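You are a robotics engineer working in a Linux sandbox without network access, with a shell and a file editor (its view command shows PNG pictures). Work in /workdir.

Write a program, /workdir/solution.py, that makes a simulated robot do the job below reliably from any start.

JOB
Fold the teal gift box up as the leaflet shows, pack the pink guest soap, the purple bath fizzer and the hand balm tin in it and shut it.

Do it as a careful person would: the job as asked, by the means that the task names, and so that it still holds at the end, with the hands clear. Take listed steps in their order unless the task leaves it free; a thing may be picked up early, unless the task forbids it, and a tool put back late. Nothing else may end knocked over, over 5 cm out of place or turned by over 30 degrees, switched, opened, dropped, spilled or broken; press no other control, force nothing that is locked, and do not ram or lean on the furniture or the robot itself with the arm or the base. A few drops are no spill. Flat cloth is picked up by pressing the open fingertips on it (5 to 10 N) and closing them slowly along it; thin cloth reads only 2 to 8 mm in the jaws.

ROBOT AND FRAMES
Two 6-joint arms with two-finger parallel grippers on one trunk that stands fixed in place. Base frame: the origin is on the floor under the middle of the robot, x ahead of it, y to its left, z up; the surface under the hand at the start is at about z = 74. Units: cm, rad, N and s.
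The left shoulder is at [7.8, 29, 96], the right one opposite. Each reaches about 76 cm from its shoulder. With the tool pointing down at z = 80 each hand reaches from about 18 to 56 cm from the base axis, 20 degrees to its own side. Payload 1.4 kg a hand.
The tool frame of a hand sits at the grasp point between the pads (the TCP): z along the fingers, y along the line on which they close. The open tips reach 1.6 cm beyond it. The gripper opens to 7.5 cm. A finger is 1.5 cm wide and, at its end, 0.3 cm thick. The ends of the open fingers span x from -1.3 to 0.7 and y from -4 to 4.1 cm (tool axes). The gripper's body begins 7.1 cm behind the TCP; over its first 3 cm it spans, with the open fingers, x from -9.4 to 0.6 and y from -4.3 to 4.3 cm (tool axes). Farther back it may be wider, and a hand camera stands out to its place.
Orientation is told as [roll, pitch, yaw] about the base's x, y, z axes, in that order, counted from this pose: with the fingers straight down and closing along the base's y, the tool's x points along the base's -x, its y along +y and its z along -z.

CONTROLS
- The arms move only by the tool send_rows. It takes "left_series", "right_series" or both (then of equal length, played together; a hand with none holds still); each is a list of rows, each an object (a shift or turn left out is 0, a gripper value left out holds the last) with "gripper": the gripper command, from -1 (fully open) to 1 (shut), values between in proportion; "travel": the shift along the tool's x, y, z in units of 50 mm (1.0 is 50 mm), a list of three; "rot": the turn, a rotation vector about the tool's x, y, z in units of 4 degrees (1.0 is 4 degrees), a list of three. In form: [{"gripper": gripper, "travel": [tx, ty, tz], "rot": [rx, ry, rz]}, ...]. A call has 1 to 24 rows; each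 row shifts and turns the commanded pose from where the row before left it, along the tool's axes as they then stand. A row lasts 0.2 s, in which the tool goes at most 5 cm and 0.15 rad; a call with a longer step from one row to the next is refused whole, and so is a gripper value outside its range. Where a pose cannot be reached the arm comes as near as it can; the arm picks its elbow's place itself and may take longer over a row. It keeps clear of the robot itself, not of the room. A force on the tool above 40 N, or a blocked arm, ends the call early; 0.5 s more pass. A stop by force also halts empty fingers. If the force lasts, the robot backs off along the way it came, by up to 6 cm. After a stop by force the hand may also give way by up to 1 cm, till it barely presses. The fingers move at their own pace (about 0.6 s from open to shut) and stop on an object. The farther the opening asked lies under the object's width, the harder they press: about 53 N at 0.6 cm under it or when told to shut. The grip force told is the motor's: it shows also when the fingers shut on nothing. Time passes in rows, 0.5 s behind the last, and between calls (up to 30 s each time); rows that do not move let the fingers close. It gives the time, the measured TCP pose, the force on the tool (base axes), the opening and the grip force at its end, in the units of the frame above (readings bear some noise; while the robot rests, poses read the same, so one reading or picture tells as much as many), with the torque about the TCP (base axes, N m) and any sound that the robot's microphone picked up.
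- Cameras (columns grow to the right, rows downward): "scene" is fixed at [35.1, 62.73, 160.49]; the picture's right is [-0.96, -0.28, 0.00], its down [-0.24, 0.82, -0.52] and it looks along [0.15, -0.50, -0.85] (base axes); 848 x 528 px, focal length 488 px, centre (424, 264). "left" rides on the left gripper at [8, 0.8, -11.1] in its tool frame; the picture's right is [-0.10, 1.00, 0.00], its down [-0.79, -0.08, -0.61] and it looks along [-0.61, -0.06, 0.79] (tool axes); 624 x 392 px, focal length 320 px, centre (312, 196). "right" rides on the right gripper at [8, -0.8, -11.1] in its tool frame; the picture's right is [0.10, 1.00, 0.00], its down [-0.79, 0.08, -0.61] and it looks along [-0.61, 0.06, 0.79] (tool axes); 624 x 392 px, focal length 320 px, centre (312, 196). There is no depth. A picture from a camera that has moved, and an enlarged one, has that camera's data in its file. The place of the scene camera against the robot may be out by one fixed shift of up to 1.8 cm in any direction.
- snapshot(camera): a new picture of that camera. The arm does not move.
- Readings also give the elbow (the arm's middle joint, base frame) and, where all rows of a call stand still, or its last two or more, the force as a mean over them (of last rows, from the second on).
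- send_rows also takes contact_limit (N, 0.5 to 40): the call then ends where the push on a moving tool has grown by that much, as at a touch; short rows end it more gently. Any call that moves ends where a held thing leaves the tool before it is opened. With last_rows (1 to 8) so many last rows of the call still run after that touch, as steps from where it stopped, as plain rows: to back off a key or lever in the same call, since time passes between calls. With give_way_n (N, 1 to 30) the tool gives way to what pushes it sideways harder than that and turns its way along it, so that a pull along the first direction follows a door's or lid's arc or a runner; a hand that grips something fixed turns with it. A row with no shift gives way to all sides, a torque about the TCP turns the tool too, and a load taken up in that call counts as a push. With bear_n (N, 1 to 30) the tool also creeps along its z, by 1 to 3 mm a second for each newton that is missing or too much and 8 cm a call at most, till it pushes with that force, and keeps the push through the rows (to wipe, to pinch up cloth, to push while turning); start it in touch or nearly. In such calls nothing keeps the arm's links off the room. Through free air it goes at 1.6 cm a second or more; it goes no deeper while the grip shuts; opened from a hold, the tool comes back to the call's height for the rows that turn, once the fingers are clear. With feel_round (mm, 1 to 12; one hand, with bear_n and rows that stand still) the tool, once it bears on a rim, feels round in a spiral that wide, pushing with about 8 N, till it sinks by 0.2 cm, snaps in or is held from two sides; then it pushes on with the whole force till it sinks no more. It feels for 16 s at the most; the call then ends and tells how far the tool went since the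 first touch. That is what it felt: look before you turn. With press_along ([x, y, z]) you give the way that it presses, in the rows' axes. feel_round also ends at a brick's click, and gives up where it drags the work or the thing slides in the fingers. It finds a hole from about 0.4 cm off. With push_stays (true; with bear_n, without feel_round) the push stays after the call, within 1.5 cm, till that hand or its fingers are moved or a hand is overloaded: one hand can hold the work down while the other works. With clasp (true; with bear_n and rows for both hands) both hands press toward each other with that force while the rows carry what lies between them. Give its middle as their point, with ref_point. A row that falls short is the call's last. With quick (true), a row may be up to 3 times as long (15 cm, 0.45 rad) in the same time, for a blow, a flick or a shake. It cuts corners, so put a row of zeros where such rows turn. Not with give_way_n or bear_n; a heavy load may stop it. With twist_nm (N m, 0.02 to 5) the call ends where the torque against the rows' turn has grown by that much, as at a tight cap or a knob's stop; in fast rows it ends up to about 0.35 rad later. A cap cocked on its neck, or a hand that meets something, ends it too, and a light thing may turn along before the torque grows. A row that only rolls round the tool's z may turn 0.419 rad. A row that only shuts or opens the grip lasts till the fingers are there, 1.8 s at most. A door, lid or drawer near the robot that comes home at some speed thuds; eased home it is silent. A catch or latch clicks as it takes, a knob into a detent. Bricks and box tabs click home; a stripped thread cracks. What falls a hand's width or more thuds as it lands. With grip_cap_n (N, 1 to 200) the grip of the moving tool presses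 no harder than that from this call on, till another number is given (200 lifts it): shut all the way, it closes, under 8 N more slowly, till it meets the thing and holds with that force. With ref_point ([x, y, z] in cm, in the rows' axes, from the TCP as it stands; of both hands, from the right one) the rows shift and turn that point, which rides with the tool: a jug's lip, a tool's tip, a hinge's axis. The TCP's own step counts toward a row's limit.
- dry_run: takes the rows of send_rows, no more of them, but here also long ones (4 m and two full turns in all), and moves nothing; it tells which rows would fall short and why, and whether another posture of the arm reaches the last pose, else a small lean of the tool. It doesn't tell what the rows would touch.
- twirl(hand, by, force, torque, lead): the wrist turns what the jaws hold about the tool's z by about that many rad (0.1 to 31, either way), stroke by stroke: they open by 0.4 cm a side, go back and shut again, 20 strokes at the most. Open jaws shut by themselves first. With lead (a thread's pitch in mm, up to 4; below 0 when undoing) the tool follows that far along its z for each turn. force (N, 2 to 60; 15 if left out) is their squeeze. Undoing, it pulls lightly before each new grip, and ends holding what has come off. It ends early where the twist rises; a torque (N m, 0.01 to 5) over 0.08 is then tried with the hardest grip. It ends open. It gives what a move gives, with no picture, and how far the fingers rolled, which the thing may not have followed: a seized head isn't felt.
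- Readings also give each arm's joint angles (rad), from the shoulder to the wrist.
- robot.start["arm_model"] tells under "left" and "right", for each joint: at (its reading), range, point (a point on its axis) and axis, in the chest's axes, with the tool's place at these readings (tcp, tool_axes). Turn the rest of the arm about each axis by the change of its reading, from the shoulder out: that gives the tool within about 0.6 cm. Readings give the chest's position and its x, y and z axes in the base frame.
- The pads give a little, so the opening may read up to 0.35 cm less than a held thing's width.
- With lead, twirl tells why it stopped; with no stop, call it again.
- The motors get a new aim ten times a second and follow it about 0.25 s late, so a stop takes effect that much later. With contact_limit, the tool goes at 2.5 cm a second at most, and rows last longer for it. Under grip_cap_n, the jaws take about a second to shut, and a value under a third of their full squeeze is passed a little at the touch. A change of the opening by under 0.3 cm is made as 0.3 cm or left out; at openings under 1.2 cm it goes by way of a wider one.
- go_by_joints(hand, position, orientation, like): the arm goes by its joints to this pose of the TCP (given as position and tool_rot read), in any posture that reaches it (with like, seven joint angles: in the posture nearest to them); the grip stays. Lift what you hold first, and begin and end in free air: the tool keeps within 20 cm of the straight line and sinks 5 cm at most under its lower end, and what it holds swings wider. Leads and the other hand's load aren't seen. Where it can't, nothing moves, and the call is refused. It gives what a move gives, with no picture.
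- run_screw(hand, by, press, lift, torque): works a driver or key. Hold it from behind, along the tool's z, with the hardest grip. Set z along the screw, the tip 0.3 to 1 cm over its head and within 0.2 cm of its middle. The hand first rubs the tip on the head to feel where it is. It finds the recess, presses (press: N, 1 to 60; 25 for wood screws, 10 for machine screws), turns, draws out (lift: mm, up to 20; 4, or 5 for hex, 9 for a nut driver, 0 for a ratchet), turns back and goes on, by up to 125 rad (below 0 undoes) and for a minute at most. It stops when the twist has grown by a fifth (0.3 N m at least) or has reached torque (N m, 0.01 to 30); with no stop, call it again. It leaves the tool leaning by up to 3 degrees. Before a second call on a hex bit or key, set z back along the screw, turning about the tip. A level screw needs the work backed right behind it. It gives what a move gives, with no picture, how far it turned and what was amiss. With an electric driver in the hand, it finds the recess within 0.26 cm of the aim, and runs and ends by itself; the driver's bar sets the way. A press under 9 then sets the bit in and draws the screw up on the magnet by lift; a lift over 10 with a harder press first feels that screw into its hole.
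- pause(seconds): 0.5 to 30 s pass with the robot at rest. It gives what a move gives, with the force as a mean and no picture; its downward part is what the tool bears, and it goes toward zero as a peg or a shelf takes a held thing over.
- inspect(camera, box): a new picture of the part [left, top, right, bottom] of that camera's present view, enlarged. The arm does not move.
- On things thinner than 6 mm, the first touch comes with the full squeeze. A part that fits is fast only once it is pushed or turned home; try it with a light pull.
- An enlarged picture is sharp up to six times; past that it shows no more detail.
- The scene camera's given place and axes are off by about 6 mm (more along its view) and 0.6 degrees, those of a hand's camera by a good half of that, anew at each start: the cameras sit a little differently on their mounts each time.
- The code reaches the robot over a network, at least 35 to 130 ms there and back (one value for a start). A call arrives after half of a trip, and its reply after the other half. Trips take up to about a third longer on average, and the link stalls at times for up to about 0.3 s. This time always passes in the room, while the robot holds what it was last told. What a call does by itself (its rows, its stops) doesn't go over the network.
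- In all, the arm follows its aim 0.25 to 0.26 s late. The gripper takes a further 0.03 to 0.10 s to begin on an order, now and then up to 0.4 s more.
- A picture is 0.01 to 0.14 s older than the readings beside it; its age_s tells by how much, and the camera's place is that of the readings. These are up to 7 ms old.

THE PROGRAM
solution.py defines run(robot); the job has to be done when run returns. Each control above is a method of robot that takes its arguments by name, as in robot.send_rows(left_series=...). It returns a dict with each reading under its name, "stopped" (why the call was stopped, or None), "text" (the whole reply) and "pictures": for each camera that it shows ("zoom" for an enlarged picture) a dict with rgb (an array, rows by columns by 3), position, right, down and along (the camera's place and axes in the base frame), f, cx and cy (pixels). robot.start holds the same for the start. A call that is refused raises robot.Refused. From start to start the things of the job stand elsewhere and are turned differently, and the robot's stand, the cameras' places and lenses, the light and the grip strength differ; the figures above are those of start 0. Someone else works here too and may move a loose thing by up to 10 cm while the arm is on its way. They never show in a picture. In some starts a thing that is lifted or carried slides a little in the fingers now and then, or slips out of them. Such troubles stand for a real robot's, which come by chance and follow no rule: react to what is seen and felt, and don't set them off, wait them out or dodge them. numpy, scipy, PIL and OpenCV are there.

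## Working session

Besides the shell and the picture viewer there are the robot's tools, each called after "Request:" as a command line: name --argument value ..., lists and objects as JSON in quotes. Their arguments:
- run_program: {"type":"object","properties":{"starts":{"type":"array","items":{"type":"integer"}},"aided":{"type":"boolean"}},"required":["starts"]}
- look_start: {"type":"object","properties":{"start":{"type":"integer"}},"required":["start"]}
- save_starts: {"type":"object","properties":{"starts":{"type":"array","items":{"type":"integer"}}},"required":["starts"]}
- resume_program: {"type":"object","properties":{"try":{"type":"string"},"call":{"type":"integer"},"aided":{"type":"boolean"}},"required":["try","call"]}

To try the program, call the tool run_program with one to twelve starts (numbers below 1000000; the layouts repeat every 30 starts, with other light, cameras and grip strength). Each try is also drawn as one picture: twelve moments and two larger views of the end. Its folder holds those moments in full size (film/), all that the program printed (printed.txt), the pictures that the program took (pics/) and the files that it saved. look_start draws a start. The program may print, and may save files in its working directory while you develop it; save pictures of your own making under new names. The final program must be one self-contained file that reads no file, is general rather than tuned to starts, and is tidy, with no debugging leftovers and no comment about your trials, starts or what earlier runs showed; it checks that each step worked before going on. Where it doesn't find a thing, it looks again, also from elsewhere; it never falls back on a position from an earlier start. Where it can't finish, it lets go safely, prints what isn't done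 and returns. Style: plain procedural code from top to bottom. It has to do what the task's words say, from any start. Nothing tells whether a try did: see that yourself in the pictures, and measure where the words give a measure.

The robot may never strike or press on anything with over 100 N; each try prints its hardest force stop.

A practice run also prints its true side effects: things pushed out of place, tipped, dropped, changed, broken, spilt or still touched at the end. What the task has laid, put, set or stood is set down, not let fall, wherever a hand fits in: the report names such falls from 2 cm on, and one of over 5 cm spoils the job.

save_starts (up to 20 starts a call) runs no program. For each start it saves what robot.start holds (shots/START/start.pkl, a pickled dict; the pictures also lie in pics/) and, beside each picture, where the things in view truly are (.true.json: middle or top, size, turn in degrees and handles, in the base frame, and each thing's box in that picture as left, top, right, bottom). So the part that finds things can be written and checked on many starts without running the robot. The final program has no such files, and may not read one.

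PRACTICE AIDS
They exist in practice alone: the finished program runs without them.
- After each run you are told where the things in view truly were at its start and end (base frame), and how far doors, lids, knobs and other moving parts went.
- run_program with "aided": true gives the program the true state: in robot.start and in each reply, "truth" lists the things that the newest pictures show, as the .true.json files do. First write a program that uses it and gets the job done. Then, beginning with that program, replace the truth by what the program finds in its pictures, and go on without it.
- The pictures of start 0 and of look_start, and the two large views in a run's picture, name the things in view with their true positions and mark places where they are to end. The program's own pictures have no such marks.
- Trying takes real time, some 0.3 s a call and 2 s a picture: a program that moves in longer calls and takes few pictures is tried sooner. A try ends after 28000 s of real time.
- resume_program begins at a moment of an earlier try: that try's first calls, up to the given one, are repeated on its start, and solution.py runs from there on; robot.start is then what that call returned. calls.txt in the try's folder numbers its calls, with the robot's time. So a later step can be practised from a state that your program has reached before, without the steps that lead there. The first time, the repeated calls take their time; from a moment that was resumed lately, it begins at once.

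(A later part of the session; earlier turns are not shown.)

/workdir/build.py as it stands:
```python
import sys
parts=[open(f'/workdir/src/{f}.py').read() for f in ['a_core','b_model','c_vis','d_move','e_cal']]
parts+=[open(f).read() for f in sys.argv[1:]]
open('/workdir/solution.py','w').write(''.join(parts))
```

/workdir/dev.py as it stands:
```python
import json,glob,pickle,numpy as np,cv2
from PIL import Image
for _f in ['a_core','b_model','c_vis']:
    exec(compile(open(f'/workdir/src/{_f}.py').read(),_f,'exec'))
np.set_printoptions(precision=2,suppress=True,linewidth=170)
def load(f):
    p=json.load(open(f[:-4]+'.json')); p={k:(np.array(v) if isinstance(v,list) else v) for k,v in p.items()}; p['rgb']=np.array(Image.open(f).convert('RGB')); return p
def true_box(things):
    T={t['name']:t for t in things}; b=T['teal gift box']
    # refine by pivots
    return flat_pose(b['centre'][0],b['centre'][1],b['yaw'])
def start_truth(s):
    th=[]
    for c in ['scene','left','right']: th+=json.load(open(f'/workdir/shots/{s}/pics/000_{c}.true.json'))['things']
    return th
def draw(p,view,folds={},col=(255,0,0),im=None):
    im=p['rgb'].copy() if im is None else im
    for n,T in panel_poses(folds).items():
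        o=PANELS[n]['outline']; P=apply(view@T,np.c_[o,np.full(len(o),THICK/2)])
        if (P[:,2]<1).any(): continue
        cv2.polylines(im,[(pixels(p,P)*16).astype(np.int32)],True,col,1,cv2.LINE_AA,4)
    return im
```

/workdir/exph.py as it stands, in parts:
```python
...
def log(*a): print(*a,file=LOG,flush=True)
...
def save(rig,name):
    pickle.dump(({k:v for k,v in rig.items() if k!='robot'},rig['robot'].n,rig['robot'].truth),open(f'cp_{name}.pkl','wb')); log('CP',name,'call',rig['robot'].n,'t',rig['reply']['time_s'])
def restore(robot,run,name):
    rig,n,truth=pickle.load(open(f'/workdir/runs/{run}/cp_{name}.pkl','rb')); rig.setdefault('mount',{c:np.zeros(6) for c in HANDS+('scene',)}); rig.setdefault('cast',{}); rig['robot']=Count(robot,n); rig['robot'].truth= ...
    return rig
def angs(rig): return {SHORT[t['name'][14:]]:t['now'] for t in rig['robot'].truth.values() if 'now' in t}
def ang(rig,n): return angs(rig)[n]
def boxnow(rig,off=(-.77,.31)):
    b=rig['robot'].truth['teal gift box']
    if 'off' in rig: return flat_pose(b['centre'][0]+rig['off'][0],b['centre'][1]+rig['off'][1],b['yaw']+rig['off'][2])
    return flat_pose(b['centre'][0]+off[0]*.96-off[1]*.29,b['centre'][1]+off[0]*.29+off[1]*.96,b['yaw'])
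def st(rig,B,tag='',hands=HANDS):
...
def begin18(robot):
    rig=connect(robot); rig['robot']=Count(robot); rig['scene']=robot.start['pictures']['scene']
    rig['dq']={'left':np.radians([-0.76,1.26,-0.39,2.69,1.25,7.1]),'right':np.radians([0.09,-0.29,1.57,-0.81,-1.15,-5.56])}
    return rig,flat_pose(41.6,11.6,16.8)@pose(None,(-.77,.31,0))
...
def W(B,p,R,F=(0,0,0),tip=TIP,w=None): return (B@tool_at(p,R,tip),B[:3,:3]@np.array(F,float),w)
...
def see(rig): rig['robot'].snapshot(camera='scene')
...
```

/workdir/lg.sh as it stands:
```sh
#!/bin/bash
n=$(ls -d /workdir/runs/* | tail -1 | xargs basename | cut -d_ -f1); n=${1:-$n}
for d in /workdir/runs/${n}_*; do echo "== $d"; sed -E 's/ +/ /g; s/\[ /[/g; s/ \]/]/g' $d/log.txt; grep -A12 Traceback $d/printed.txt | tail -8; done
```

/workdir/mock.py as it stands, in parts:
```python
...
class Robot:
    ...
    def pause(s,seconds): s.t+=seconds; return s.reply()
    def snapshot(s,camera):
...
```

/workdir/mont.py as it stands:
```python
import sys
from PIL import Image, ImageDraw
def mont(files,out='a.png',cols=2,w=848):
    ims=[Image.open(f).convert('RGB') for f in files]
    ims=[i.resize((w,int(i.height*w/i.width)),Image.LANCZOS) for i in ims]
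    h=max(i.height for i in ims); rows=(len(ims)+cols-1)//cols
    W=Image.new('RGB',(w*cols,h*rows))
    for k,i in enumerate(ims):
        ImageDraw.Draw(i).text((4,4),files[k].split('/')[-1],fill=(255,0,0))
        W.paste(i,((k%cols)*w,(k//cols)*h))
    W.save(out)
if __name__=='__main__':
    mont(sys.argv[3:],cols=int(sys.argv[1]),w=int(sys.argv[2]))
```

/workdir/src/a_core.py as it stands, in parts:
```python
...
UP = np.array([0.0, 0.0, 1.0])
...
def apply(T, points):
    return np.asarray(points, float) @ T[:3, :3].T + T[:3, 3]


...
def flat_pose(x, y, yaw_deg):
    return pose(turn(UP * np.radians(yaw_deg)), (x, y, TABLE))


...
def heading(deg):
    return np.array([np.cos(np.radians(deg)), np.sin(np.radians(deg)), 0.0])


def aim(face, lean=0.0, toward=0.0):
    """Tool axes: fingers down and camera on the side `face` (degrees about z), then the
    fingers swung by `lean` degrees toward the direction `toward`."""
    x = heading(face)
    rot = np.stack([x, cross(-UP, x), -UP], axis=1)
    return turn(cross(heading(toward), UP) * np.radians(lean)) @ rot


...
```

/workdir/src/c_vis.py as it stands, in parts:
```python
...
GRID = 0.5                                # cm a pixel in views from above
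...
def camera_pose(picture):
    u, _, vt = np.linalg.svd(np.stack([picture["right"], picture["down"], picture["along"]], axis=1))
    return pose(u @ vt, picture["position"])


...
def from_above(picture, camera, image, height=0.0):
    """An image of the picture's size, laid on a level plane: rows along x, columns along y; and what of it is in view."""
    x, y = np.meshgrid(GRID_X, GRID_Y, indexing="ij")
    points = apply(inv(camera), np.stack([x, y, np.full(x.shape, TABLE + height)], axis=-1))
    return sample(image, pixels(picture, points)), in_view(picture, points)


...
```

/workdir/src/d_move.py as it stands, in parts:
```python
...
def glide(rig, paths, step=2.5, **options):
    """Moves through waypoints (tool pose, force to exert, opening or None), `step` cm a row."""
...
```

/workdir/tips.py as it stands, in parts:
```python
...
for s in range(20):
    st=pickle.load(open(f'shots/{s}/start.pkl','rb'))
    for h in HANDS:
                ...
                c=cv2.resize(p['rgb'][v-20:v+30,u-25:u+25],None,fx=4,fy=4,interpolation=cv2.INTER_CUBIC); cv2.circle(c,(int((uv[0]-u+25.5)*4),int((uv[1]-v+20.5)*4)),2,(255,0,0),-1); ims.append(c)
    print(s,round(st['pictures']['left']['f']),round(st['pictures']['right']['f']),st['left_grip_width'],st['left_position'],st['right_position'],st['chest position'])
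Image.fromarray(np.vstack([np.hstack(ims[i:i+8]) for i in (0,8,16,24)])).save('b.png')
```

```bash
cd /workdir && ./lg.sh | cut -c1-260; p=$(ls -d runs/* | tail -1)/pics; python3 mont.py 2 800 $p/*.png
```

```text
== /workdir/runs/056_start48
676 near L[-0.09 0.35 9.69] F[0.4 -1. -2.] R[-0.07 -7.58 12.3] F[-0.1 -1.3 1.2] box[0. 0.] -0 t0 top=83.5 inner=95.6 lid=62.9
677 tuck64,70 L[0.07 0.54 9.34] F[-0.2 -0.4 -1.1] R[-0.03 -7.03 10.87] F[0. -0.2 -0.1] box[0. 0.] -0 t0 lid=65.2 flap=61.6
678 tuck66,90 L[-0.03 0.48 9.09] F[-0.1 -0.5 -1.] R[-0.03 -6.62 9.82] F[-0.1 2.3 -0.7] box[0. 0.] -0 t0 be-=89.3 back=85.9 lid=72.3 flap=78.1
678 tuck68,104 L[-0.07 0.59 8.76] F[0.1 -1.7 -1.9] R[-0.06 -6.04 9.34] F[-0.1 3.9 -1.] box[-0. 0.6] -0 t0 lid=75.3 flap=84.5
680 tuck72,104 L[-0.05 0.58 8.41] F[0.2 -2.6 -2.9] R[-0.06 -6.02 8.9] F[0.3 3.8 -0.9] box[-0. 0.7] -0 t0 lid=77.3 wing+=91.6 flap=82.6
680 tuck76,102 L[-0.05 0.57 8.41] F[0.4 -4.1 -4.4] R[-0.07 -6.02 8.91] F[0.6 5.3 -4.] box[-0. 0.7] -0 t0 
681 tuck79,100 L[-0.07 0.6 8.3] F[0.9 -5.4 -5.6] R[-0.09 -6.01 8.94] F[1.2 5.3 -6.1] box[-0. 0.7] -0 t0 
683 off L[-0.09 0.19 7.27] F[0.5 -2.2 -3.5] R[-0.01 -11.49 9.38] F[-0.5 -1.7 0.8] box[-0. 0.7] -0 t0 back=87.5 lid=84.0 be+=89.4 flap=60.0
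CP tucked call 354 t 682.7
684 shut85,6 L[-0.03 -0.07 6.62] F[0.4 -1.9 -6.1] box[-0. 0.7] -0 t0 be-=89.7 back=89.1 lid=86.6 be+=89.7 flap=40.5
684 shut90,8 L[-0.11 -0.18 6.41] F[0.8 -2.1 -8.7] box[-0. 0.7] -0 t0 be-=90.5 back=89.7 lid=87.2 be+=90.5 flap=29.4
685 shut90,14 L[-0.08 -0.17 6.35] F[1. -2.6 -15.6] box[-0. 0.7] -0 t0 be-=90.9 back=90.1 lid=88.2 be+=90.9 flap=11.4
686 shut90,20 L[-0.35 -0.25 6.3] F[1.4 -2.3 -21.3] box[-0. 0.7] -0 t0 lid=88.5 flap=7.5
688 free box[-0. 0.7] -0 t0 be-=89.1 back=83.4 lid=63.2 be+=89.1 flap=33.1
688 later box[-0. 0.7] -0 t0 
{'side-': 89.1, 'be-': 89.1, 'fe-': 89.6, 'back': 83.4, 'front': 89.5, 'wing-': 97.8, 'top': 83.6, 'inner': 95.6, 'lid': 63.2, 'side+': 89.1, 'be+': 89.1, 'fe+': 89.6, 'wing+': 91.5, 'flap': 33.1}
```

View /workdir/a.png

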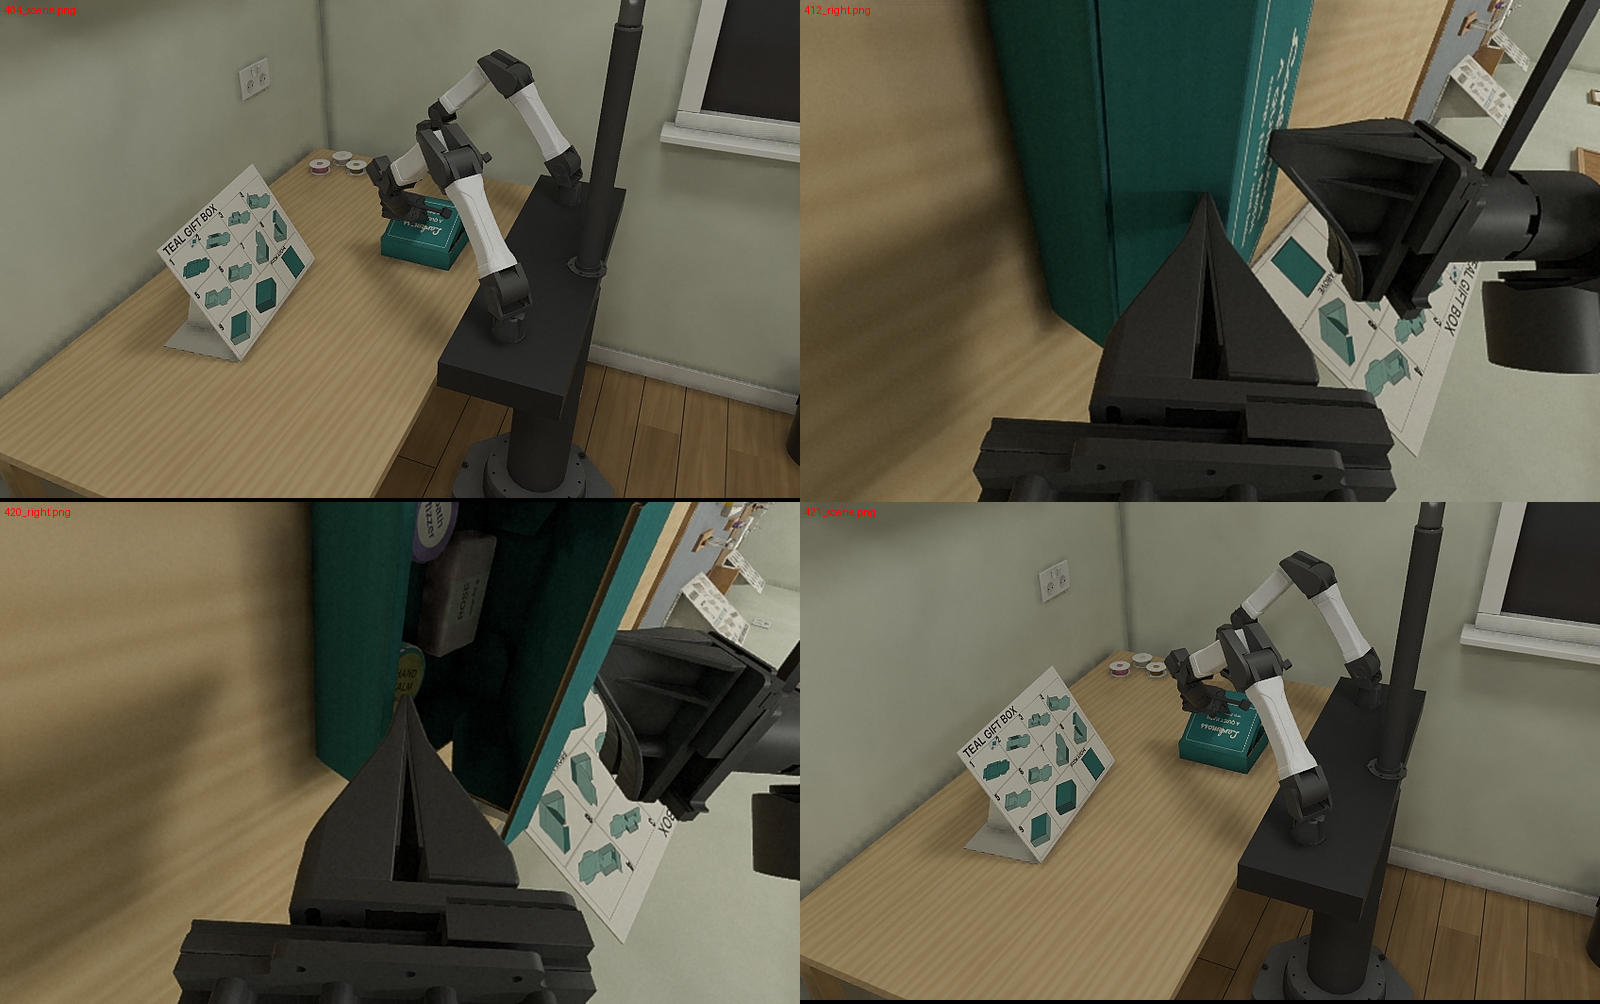

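```bash
cd /workdir && cat > exp.py <<'E'

def run(robot):
    rig=restore(robot,'055_start48','ajar'); B=boxnow(rig)
    H=np.array([0,8.15,5.43]); RL=aim(180,45,270); RR=aim(180,25,90); V=heading(90)
    def d(a): return np.array([0,np.cos(np.radians(a)),np.sin(np.radians(a))])
    def lid(a,f,t=0,r=5.5): return W(B,H+r*d(90+a)+.45*d(a),RL,f*d(180+a)+t*d(90+a))
    def edge(a,p): return H+15.3*d(90+a)+4.45*d(90+a+p)
    def flap(a,p,f,low=1.): return W(B,edge(a,p)-.45*V-low*UP,RR,f*V)
    glide(rig,{'right':[W(B,(0,-12,3.5),aim(180,55,90)),W(B,(0,-8.4,3.5),aim(180,55,90))],'left':[lid(30,0,0,8.4),lid(10,0)]},1.5); st(rig,B,'back')
    glide(rig,{'right':[W(B,(0,-8.4,3.5),aim(180,55,90),V*1.5)],'left':[lid(30,2.5),lid(45,3.5),lid(62,4)]},.8); st(rig,B,'ajar')
    glide(rig,{'right':[W(B,(0,-14,5),aim(180,45,90)),flap(62,20,0,3.5),flap(62,53,0)]},1.5); st(rig,B,'near'); B=boxnow(rig)
    for a,p,f,low in ((62,75,3,1),(62,95,4.5,1),(63,112,5.5,1),(67,110,5.5,1),(72,108,5.5,.9),(76,106,5,0),(80,104,4.5,-.7)):
        glide(rig,{'right':[flap(a,p,f,low)],'left':[lid(a,4+(a-62)*.3,f*.3)]},.8); st(rig,B,f'tuck{a},{p}')
    rig['robot'].snapshot(camera='right')
    if ang(rig,'flap')<90: return
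    glide(rig,{'right':[W(B,(0,-8,8),RR),W(B,(0,-12,9),RR)]},1.5); st(rig,B,'off'); save(rig,'tucked')
    for a,f in ((85,10),(90,14),(90,20),(90,26)):
        glide(rig,{'left':[lid(a,f)]},.8); st(rig,B,f'shut{a},{f}',['left'])
    glide(rig,{'left':[lid(90,0),W(B,(0,14,16),RL)]}); st(rig,B,'free',[]); rig['robot'].pause(seconds=10); rig['robot'].snapshot(camera='right'); see(rig); st(rig,B,'later',[]); log(angs(rig))
E
python3 build.py exph.py exp.py && MOVE=39.5,-11.2,0 python3 mock.py 18 055_start48 ajar
```

```text
12 tuck72,108 L[0.13 3.11 7.73] F[ 0.1 -4.5 -6.8] R[ 0.04 -7.2   4.73] F[-0.   6.2 -0.3] box[0. 0.] -0 t0 
13 tuck76,106 L[0.14 2.93 7.44] F[ 0.2 -4.2 -8.4] R[ 0.04 -7.31  4.61] F[-0.   5.6 -0.3] box[0. 0.] -0 t0 
13 tuck80,104 L[0.14 2.75 7.15] F[  0.2  -3.7 -10. ] R[ 0.04 -7.34  4.28] F[-0.   5.  -0.2] box[0. 0.] -0 t0 
done 13.399999999999997 cpu 0.1604762077331543
```

Request:
resume_program --try "055_start48" --call 345 --aided true

```text
start 48: the program ran to its end; ended at 706 s after 20 calls; force stops 0; side effects: none; picture: runs/057_start48/film.png
truly, at the start (base frame, cm): teal gift box middle [41.6, 11.6, 74.1], turned 17.0 degrees; pink guest soap middle [29.4, -14.4, 75.2], turned -113.0 degrees; teal gift box inside top [41.5, 11.8, 74.3], turned 17.0 degrees; purple bath fizzer middle [48.6, -14.2, 75.1], turned 37.0 degrees; hand balm tin middle [52.4, -26.2, 75.0], turned 71.0 degrees; teal gift box left side middle [29.8, 8.0, 74.1], turned to 0.0 degrees (shut 90.0, open 0.0); teal gift box left back ear middle [26.7, 18.3, 74.1], turned to 0.0 degrees (shut 90.0, open 0.0); teal gift box left front ear middle [32.9, -2.3, 74.1], turned to -0.0 degrees (shut 90.0, open 0.0); teal gift box back wall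 middle [38.4, 22.0, 74.1], turned to -0.0 degrees (shut 90.0, open 0.0); teal gift box front wall middle [44.7, 1.2, 74.1], turned to -0.0 degrees (shut 90.0, open 0.0); teal gift box left lid wing middle [24.5, 28.9, 74.1], turned to 0.0 degrees (shut 90.0, open 0.0); teal gift box wall top middle [45.6, -1.6, 74.1], turned to -0.0 degrees (shut 90.0, open 0.0); teal gift box inner wall middle [46.4, -4.4, 74.1], turned to -0.0 degrees (shut 90.0, open 0.0); teal gift box lid middle [35.4, 31.8, 74.1], turned to 0.0 degrees (shut 90.0, open 0.0); teal gift box right side middle [53.3, 15.2, 74.1], turned to 0.0 degrees (shut 90.0, open 0.0); teal gift box right back ear middle [50.2, 25.5, 74.1], turned to 0.0 degrees (shut 90.0, open 0.0)
truly, at the end (base frame, cm): teal gift box wall top middle [39.2, -18.4, 79.5], turned to 83.5 degrees (shut 90.0, open 0.0); teal gift box front wall middle [39.2, -18.7, 76.8], turned to 89.5 degrees (shut 90.0, open 0.0); teal gift box inner wall middle [39.2, -18.0, 76.9], turned to 95.6 degrees (shut 90.0, open 0.0); teal gift box lid flap middle [39.2, -17.5, 76.6], turned to 85.2 degrees (shut 90.0, open 0.0); teal gift box lid middle [39.4, -9.8, 79.1], turned to 94.6 degrees (shut 90.0, open 0.0); teal gift box back wall middle [39.6, -2.3, 76.8], turned to 87.8 degrees (shut 90.0, open 0.0); teal gift box left side middle [29.7, -10.3, 76.8], turned to 89.7 degrees (shut 90.0, open 0.0); teal gift box right side middle [49.0, -10.7, 76.8], turned to 89.7 degrees (shut 90.0, open 0.0); leaflet middle [71.7, 28.0, 87.3], turned -84.0 degrees
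truly, parts that move: teal gift box left side turns from 90 (shut) to 0 (open) degrees: 0 at the start, 0 to 89.7 on the way, 89.7 at the end; teal gift box left back ear turns from 90 (shut) to 0 (open) degrees: 0 at the start, 0 to 90 on the way, 90 at the end; teal gift box left front ear turns from 90 (shut) to 0 (open) degrees: -0 at the start, -0 to -0 on the way, -0 at the end; teal gift box back wall turns from 90 (shut) to 0 (open) degrees: -0 at the start, -0 to 90.5 on the way, 87.8 at the end; teal gift box front wall turns from 90 (shut) to 0 (open) degrees: -0 at the start, -0 to 89.5 on the way, 89.5 at the end; teal gift box left lid wing turns from 90 (shut) to 0 (open) degrees: 0 at the start, 0 to 98 on the way, 97.6 at the end; teal gift box wall top turns from 90 (shut) to 0 (open) degrees: -0 at the start, -0 to 83.5 on the way, 83.5 at the end; teal gift box inner wall turns from 90 (shut) to 0 (open) degrees: -0 at the start, -0 to 95.6 on the way, 95.6 at the end
```

```bash
cd /workdir && ./lg.sh | cut -c1-260
```

```text
== /workdir/runs/057_start48
676 back L[0.15 7.6 11.02] F[0.1 -0.3 -0.3] R[-0.1 -8.29 3.63] F[0.2 -0.5 0.7] box[-0. 0.2] -0 t0 be-=88.3 back=72.6 top=83.5 inner=95.6 lid=41.2 be+=88.3
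678 ajar L[-0.04 3.29 8.63] F[-0.1 -1.3 -3.2] R[-0.13 -8.19 3.62] F[-0.3 0.4 1.1] box[-0. 0.3] -0 t0 be-=90.0 back=90.5 lid=60.2 be+=90.0 flap=53.0
680 near L[-0.03 3.3 8.63] F[-0.1 -1.3 -3.2] R[-0.06 -9.52 9.68] F[0. -0.9 1.5] box[-0. 0.3] -0 t0 
682 tuck62,75 L[-0.03 3.12 8.76] F[0.1 -1.7 -2.8] R[-0.03 -8.14 8.94] F[0.3 2.2 -0.3] box[0. 0.] -0 t0 lid=58.0 flap=74.8
682 tuck62,95 L[-0.05 3.15 8.87] F[0.5 -2.8 -2.8] R[-0.06 -6.35 8.12] F[0.3 2.4 1.1] box[0. 0.] -0 t0 lid=56.4 flap=101.6
684 tuck63,112 L[-0.02 3.19 8.92] F[0.4 -3.9 -3.6] R[-0.08 -4.63 7.82] F[0.2 2.5 0.2] box[0. 0.] -0 t0 lid=56.1 flap=123.6
684 tuck67,110 L[-0.05 2.96 8.61] F[0.2 -3.8 -4.7] R[-0.1 -4.62 6.96] F[0.5 1.8 1.1] box[0. 0.] -0 t0 lid=60.0 flap=126.5
685 tuck72,108 L[-0.02 2.87 8.13] F[0.5 -4.4 -6.3] R[-0.1 -4.94 5.81] F[0.4 2.1 0.7] box[0. 0.] -0 t0 be-=89.6 back=89.4 lid=66.0 be+=89.6 flap=123.9
686 tuck76,106 L[-0.03 2.66 7.98] F[0.6 -4.2 -7.9] R[-0.12 -5.25 5.36] F[0.3 1.6 1.2] box[0. 0.] -0 t0 back=90.3 lid=67.0 flap=121.9
687 tuck80,104 L[-0.05 2.53 7.72] F[0.7 -4.1 -9.9] R[-0.16 -5.69 4.78] F[0.4 1.6 1.7] box[0. 0.] -0 t0 be-=90.0 lid=70.2 be+=90.0 flap=118.6
689 off L[-0.05 2.9 5.85] F[0.1 -1.8 -6.8] R[-0.24 -11.64 8.88] F[0.1 -0.9 2.3] box[-0.1 0.2] -0 t0 side-=89.5 back=87.7 wing-=97.7 lid=93.6 flap=86.3
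CP tucked call 357 t 688.7
690 shut85,10 L[-0.04 2.95 5.72] F[0.3 -0.7 -8.1] box[-0.1 0.2] -0 t0 lid=94.7 flap=85.1
690 shut90,14 L[-0.02 2.92 5.74] F[0.5 -1. -13.3] box[-0.1 0.2] -0 t0 
691 shut90,20 L[-0.37 2.95 5.67] F[0.8 -0.9 -19.5] box[-0.1 0.2] -0 t0 
692 shut90,26 L[-0.57 2.86 5.72] F[1.2 -0.8 -25.7] box[-0.1 0.2] -0 t0 
696 free box[-0.1 0.2] -0 t0 
696 later box[-0.1 0.2] -0 t0 side+=89.7
{'side-': 89.7, 'be-': 90.0, 'fe-': 89.6, 'back': 87.8, 'front': 89.5, 'wing-': 97.6, 'top': 83.5, 'inner': 95.6, 'lid': 94.6, 'side+': 89.7, 'be+': 90.0, 'fe+': 89.6, 'wing+': 91.7, 'flap': 85.2}
```

View /workdir/runs/057_start48/film.png

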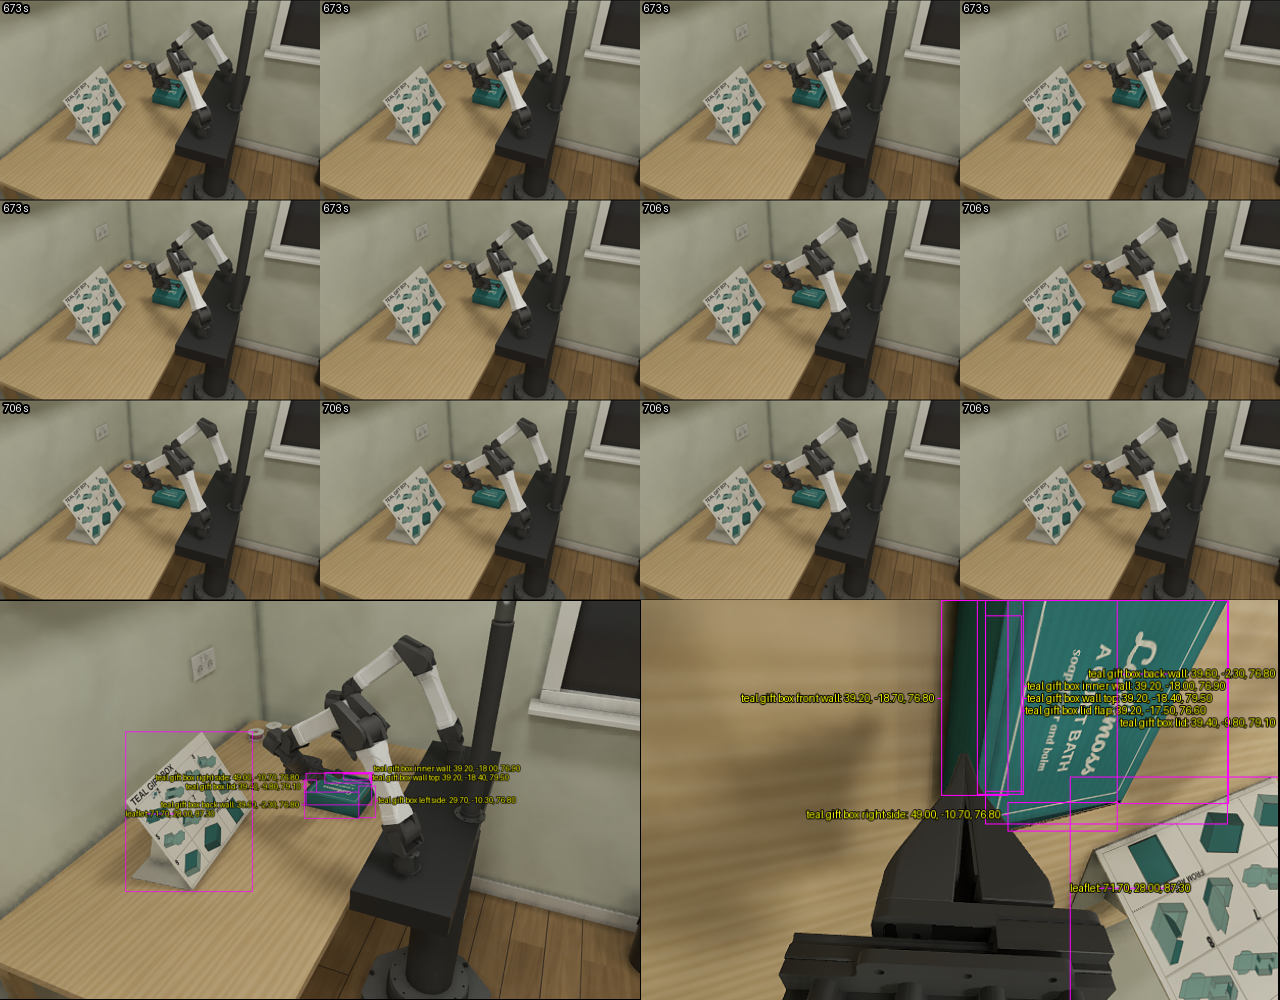

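```bash
cd /workdir && cat > t.py <<'E'
from dev import *
tiles=[]
for s in range(20):
    st=pickle.load(open(f'shots/{s}/start.pkl','rb')); p=st['pictures']['scene']
    im,seen=from_above(p,camera_pose(p),p['rgb']); im=(im*seen[...,None]).astype(np.uint8)
    im=cv2.resize(im,None,fx=1.3,fy=1.3); k=1.3/GRID
    for x in (20,40,60,80): cv2.line(im,(0,int(x*k)),(8,int(x*k)),(255,255,0),1)
    for x in (20,40,60):
        for y in (-40,-20,0,20,40): cv2.circle(im,(int((y+70)*k),int(x*k)),1,(255,0,0),-1)
    T={t['name']:t for t in start_truth(s)}; l=T.get('leaflet'); b=T['teal gift box']
    if l:
        c=apply(flat_pose(*l['centre'][:2],l['yaw']),[(a*l['size'][0]/2,c*l['size'][1]/2,0) for a,c in ((1,1),(1,-1),(-1,-1),(-1,1))])
        cv2.polylines(im,[np.int32(np.c_[(c[:,1]+70)*k,c[:,0]*k])],True,(0,0,255),1)
    im=np.ascontiguousarray(im[::-1,::-1]); cv2.putText(im,str(s),(3,16),0,.6,(255,255,0),2); tiles.append(im)
    print(s,b['centre'][:2],b['yaw'],l and (l['centre'][:2],l['yaw']),[T[n]['centre'][:2] for n in ('pink guest soap','purple bath fizzer','hand balm tin') if n in T])
Image.fromarray(np.vstack([np.hstack(tiles[i:i+4]) for i in range(0,20,4)])).save('a.png')
E
python3 t.py
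```

```text
0 [43.5, 18.0] -11.0 None [[41.5, -5.8], [43.3, -21.9], [57.3, -14.0]]
1 [54.2, 24.8] 31.0 None [[62.9, -3.1], [51.6, -2.7], [66.6, -12.1]]
2 [38.1, 13.1] -27.0 None [[52.1, -16.4], [35.2, -14.7], [55.1, -6.9]]
3 [48.8, 18.4] 22.0 None [[57.4, -26.8], [56.6, -13.9], [66.9, -18.8]]
4 [44.8, 10.0] 21.0 None [[28.5, -8.1], [62.3, -15.3], [44.8, -24.2]]
5 [40.3, 14.0] -25.0 None [[27.7, -12.7], [46.4, -19.9], [51.9, -7.7]]
6 [41.8, 10.7] 22.0 None [[35.2, -20.5], [34.1, -35.7], [60.3, -18.3]]
7 [38.5, 31.3] -35.0 None [[36.0, -3.5], [45.2, 2.2], [54.6, -18.2]]
8 [53.0, 31.0] 126.0 None [[57.4, -9.9], [33.7, -15.8], [51.2, -17.9]]
9 [48.1, 11.8] 18.0 None [[27.8, -25.7], [37.7, -14.0], [62.2, -19.1]]
10 [40.6, 21.3] 10.0 None [[43.9, -3.6], [33.0, -14.0], [49.2, -19.0]]
11 [52.6, 13.5] 10.0 None [[30.8, -21.1], [42.1, -9.0], [39.8, -30.5]]
12 [46.6, 1.7] 16.0 None [[33.2, -24.7], [53.7, -24.5], [66.7, -18.0]]
13 [42.8, 32.4] 39.0 None [[40.3, -8.1], [63.1, -13.6], [28.6, 9.5]]
14 [50.8, 25.0] -18.0 None [[44.7, -12.1], [58.6, -16.3], [40.3, -24.5]]
15 [49.4, 32.4] 151.0 None [[51.5, -7.3], [55.6, -17.1], [67.4, 4.8]]
16 [44.9, 20.9] 16.0 None [[25.9, -15.4], [47.8, -22.4], [46.6, -5.8]]
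17 [45.2, 3.5] 33.0 None [[30.5, -16.9], [30.9, -26.8], [64.7, -18.5]]
18 [41.6, 11.6] 17.0 None [[29.4, -14.4], [48.6, -14.2], [52.4, -26.2]]
19 [44.6, 3.5] 31.0 None [[63.0, -29.8], [37.5, -24.0], [50.2, -27.7]]
```

View /workdir/a.png

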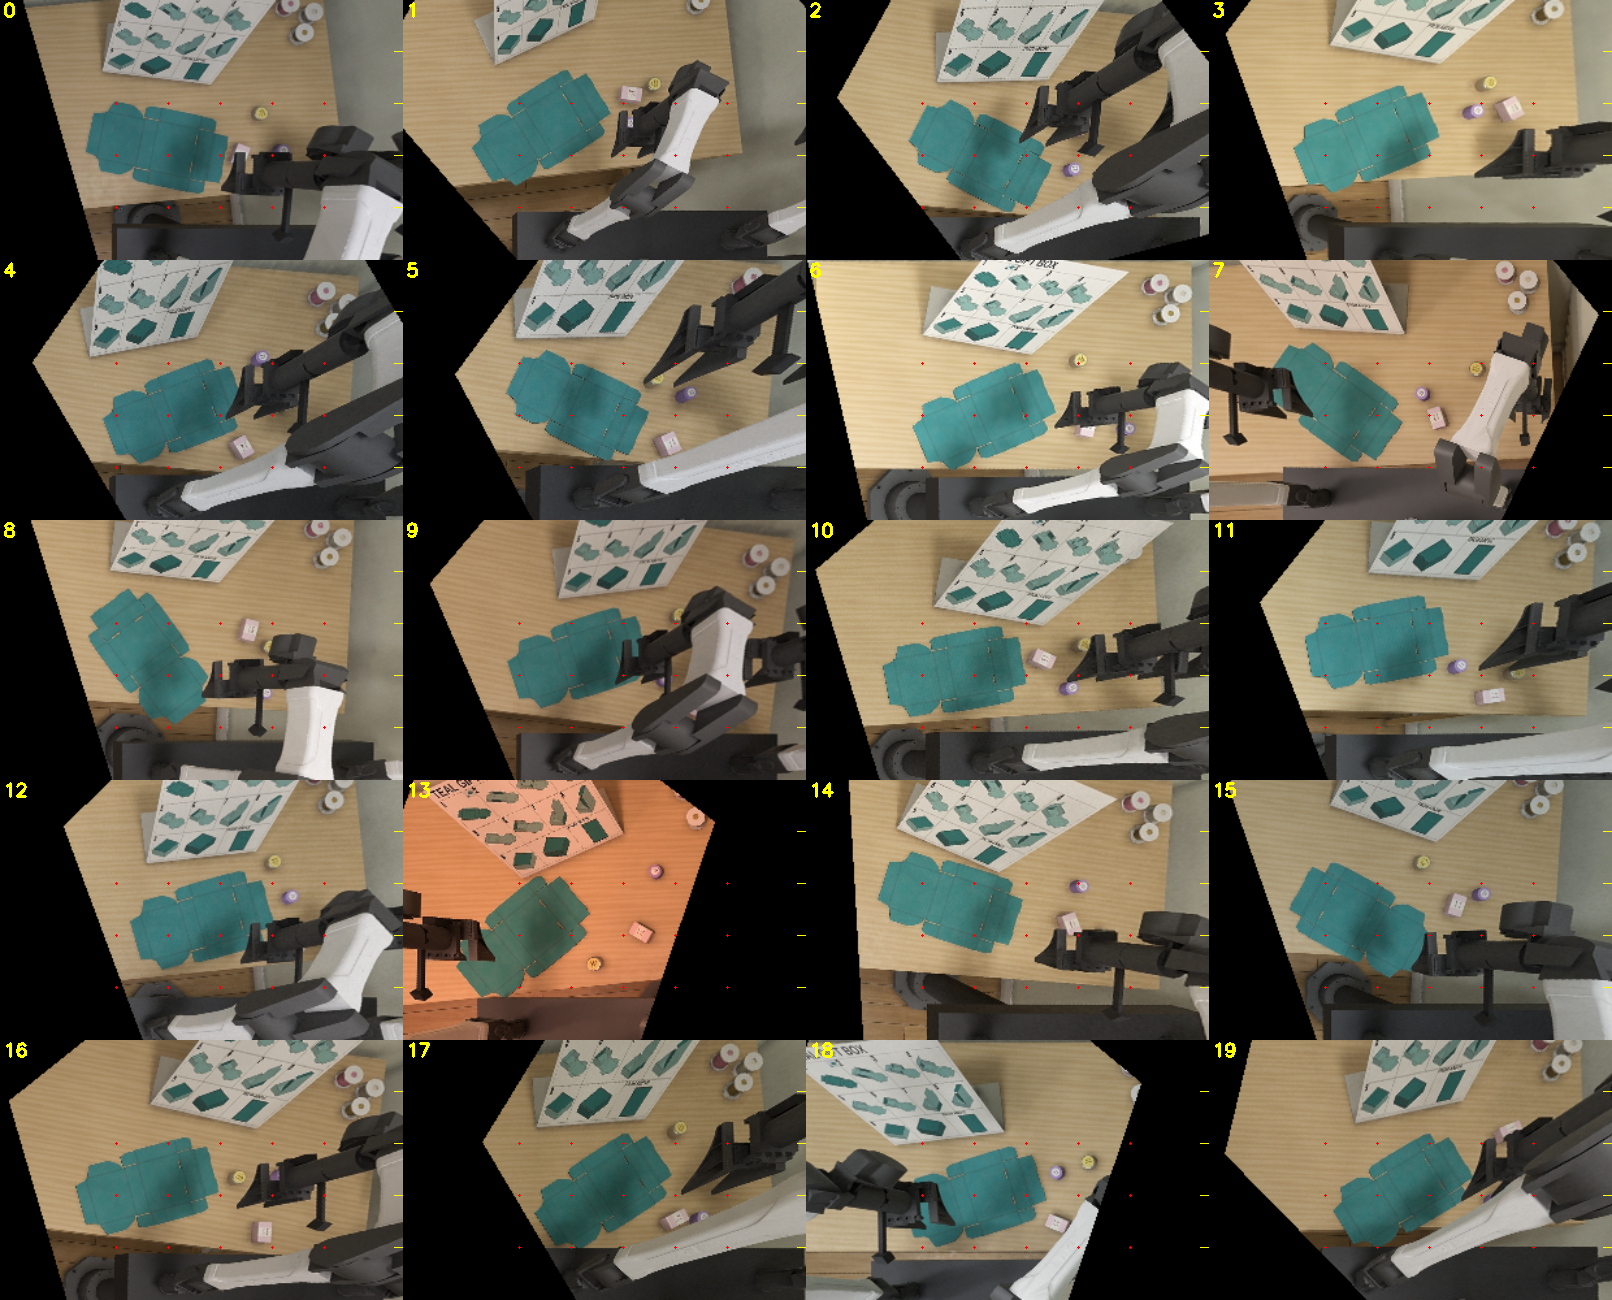

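```bash
cd /workdir && python3 mont.py 4 400 $(ls runs/039_start4/pics/*left.png runs/039_start4/pics/*right.png | head -12) shots/1/pics/000_right.png shots/13/pics/000_right.png shots/8/pics/000_right.png shots/19/pics/000_right.png
```

```text
ls: cannot access 'runs/039_start4/pics/*left.png': No such file or directory
ls: cannot access 'runs/039_start4/pics/*right.png': No such file or directory
```

View /workdir/a.png

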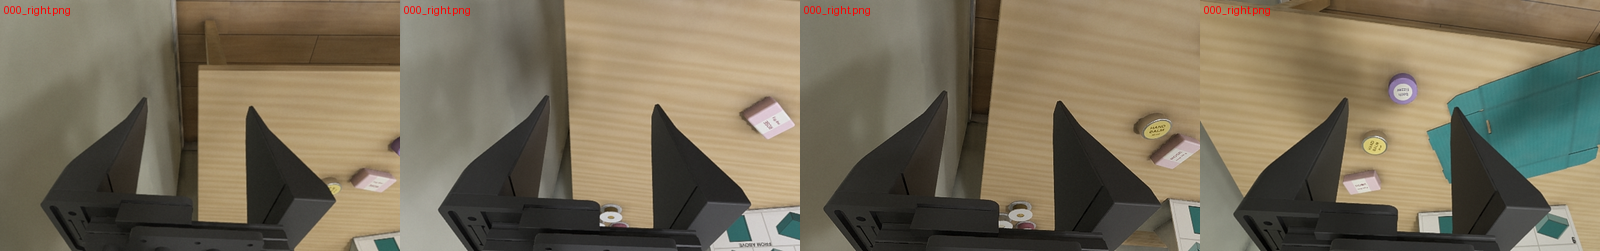

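```bash
cd /workdir && cat > t.py <<'E'
from dev import *
rows=[]
for name in ('pink guest soap','purple bath fizzer','hand balm tin'):
    tiles=[]
    for s in range(20):
        for c in ('right','left'):
            for t in json.load(open(f'shots/{s}/pics/000_{c}.true.json'))['things']:
                if t['name']==name:
                    l,tp,r,b=t['box']; im=np.array(Image.open(f'shots/{s}/pics/000_{c}.png').convert('RGB'))
                    cx,cy=(l+r)//2,(tp+b)//2
                    if 35<cx<589 and 35<cy<357 and len(tiles)<12:
                        P=im[cy-35:cy+35,cx-35:cx+35]; L=np.log(cv2.GaussianBlur(im.astype(np.float32),(0,0),.8)+6); ch=L[...,1:]-L[...,:1]
                        m=(ch[...,1]<-.25)&(L[...,0]>np.percentile(L[...,0],50)); wood=np.median(ch[m],axis=0)
                        if name[0]=='h': print(s,c,wood,np.exp(np.median(L[m],axis=0)).round(),'finger',np.median(ch[-25:-5,250:380],axis=(0,1))-wood,np.exp(np.percentile(L[-25:-5,250:380,1],90)).round())
                        d=ch[cy-35:cy+35,cx-35:cx+35]-wood
                        f1=d[...,0]-.33*d[...,1]
                        g=lambda a: np.repeat(np.clip(a,0,255).astype(np.uint8)[...,None],3,2)
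                        tiles.append(cv2.resize(np.vstack([P,g(128+f1*500),g(60+d[...,1]*200)]),None,fx=1.8,fy=1.8))
    while len(tiles)<12: tiles.append(tiles[0]*0)
    rows.append(np.hstack(tiles))
Image.fromarray(np.vstack(rows)).save('a.png')
for s in range(20):
    st=pickle.load(open(f'shots/{s}/start.pkl','rb')); print(s,np.round(st['left_position']),np.round(st['right_position']),end='; ')
E
python3 t.py
```

```text
Traceback (most recent call last):
  File "/workdir/t.py", line 9, in <module>
    l,tp,r,b=t['box']; im=np.array(Image.open(f'shots/{s}/pics/000_{c}.png').convert('RGB'))
             ~^^^^^^^
KeyError: 'box'
```

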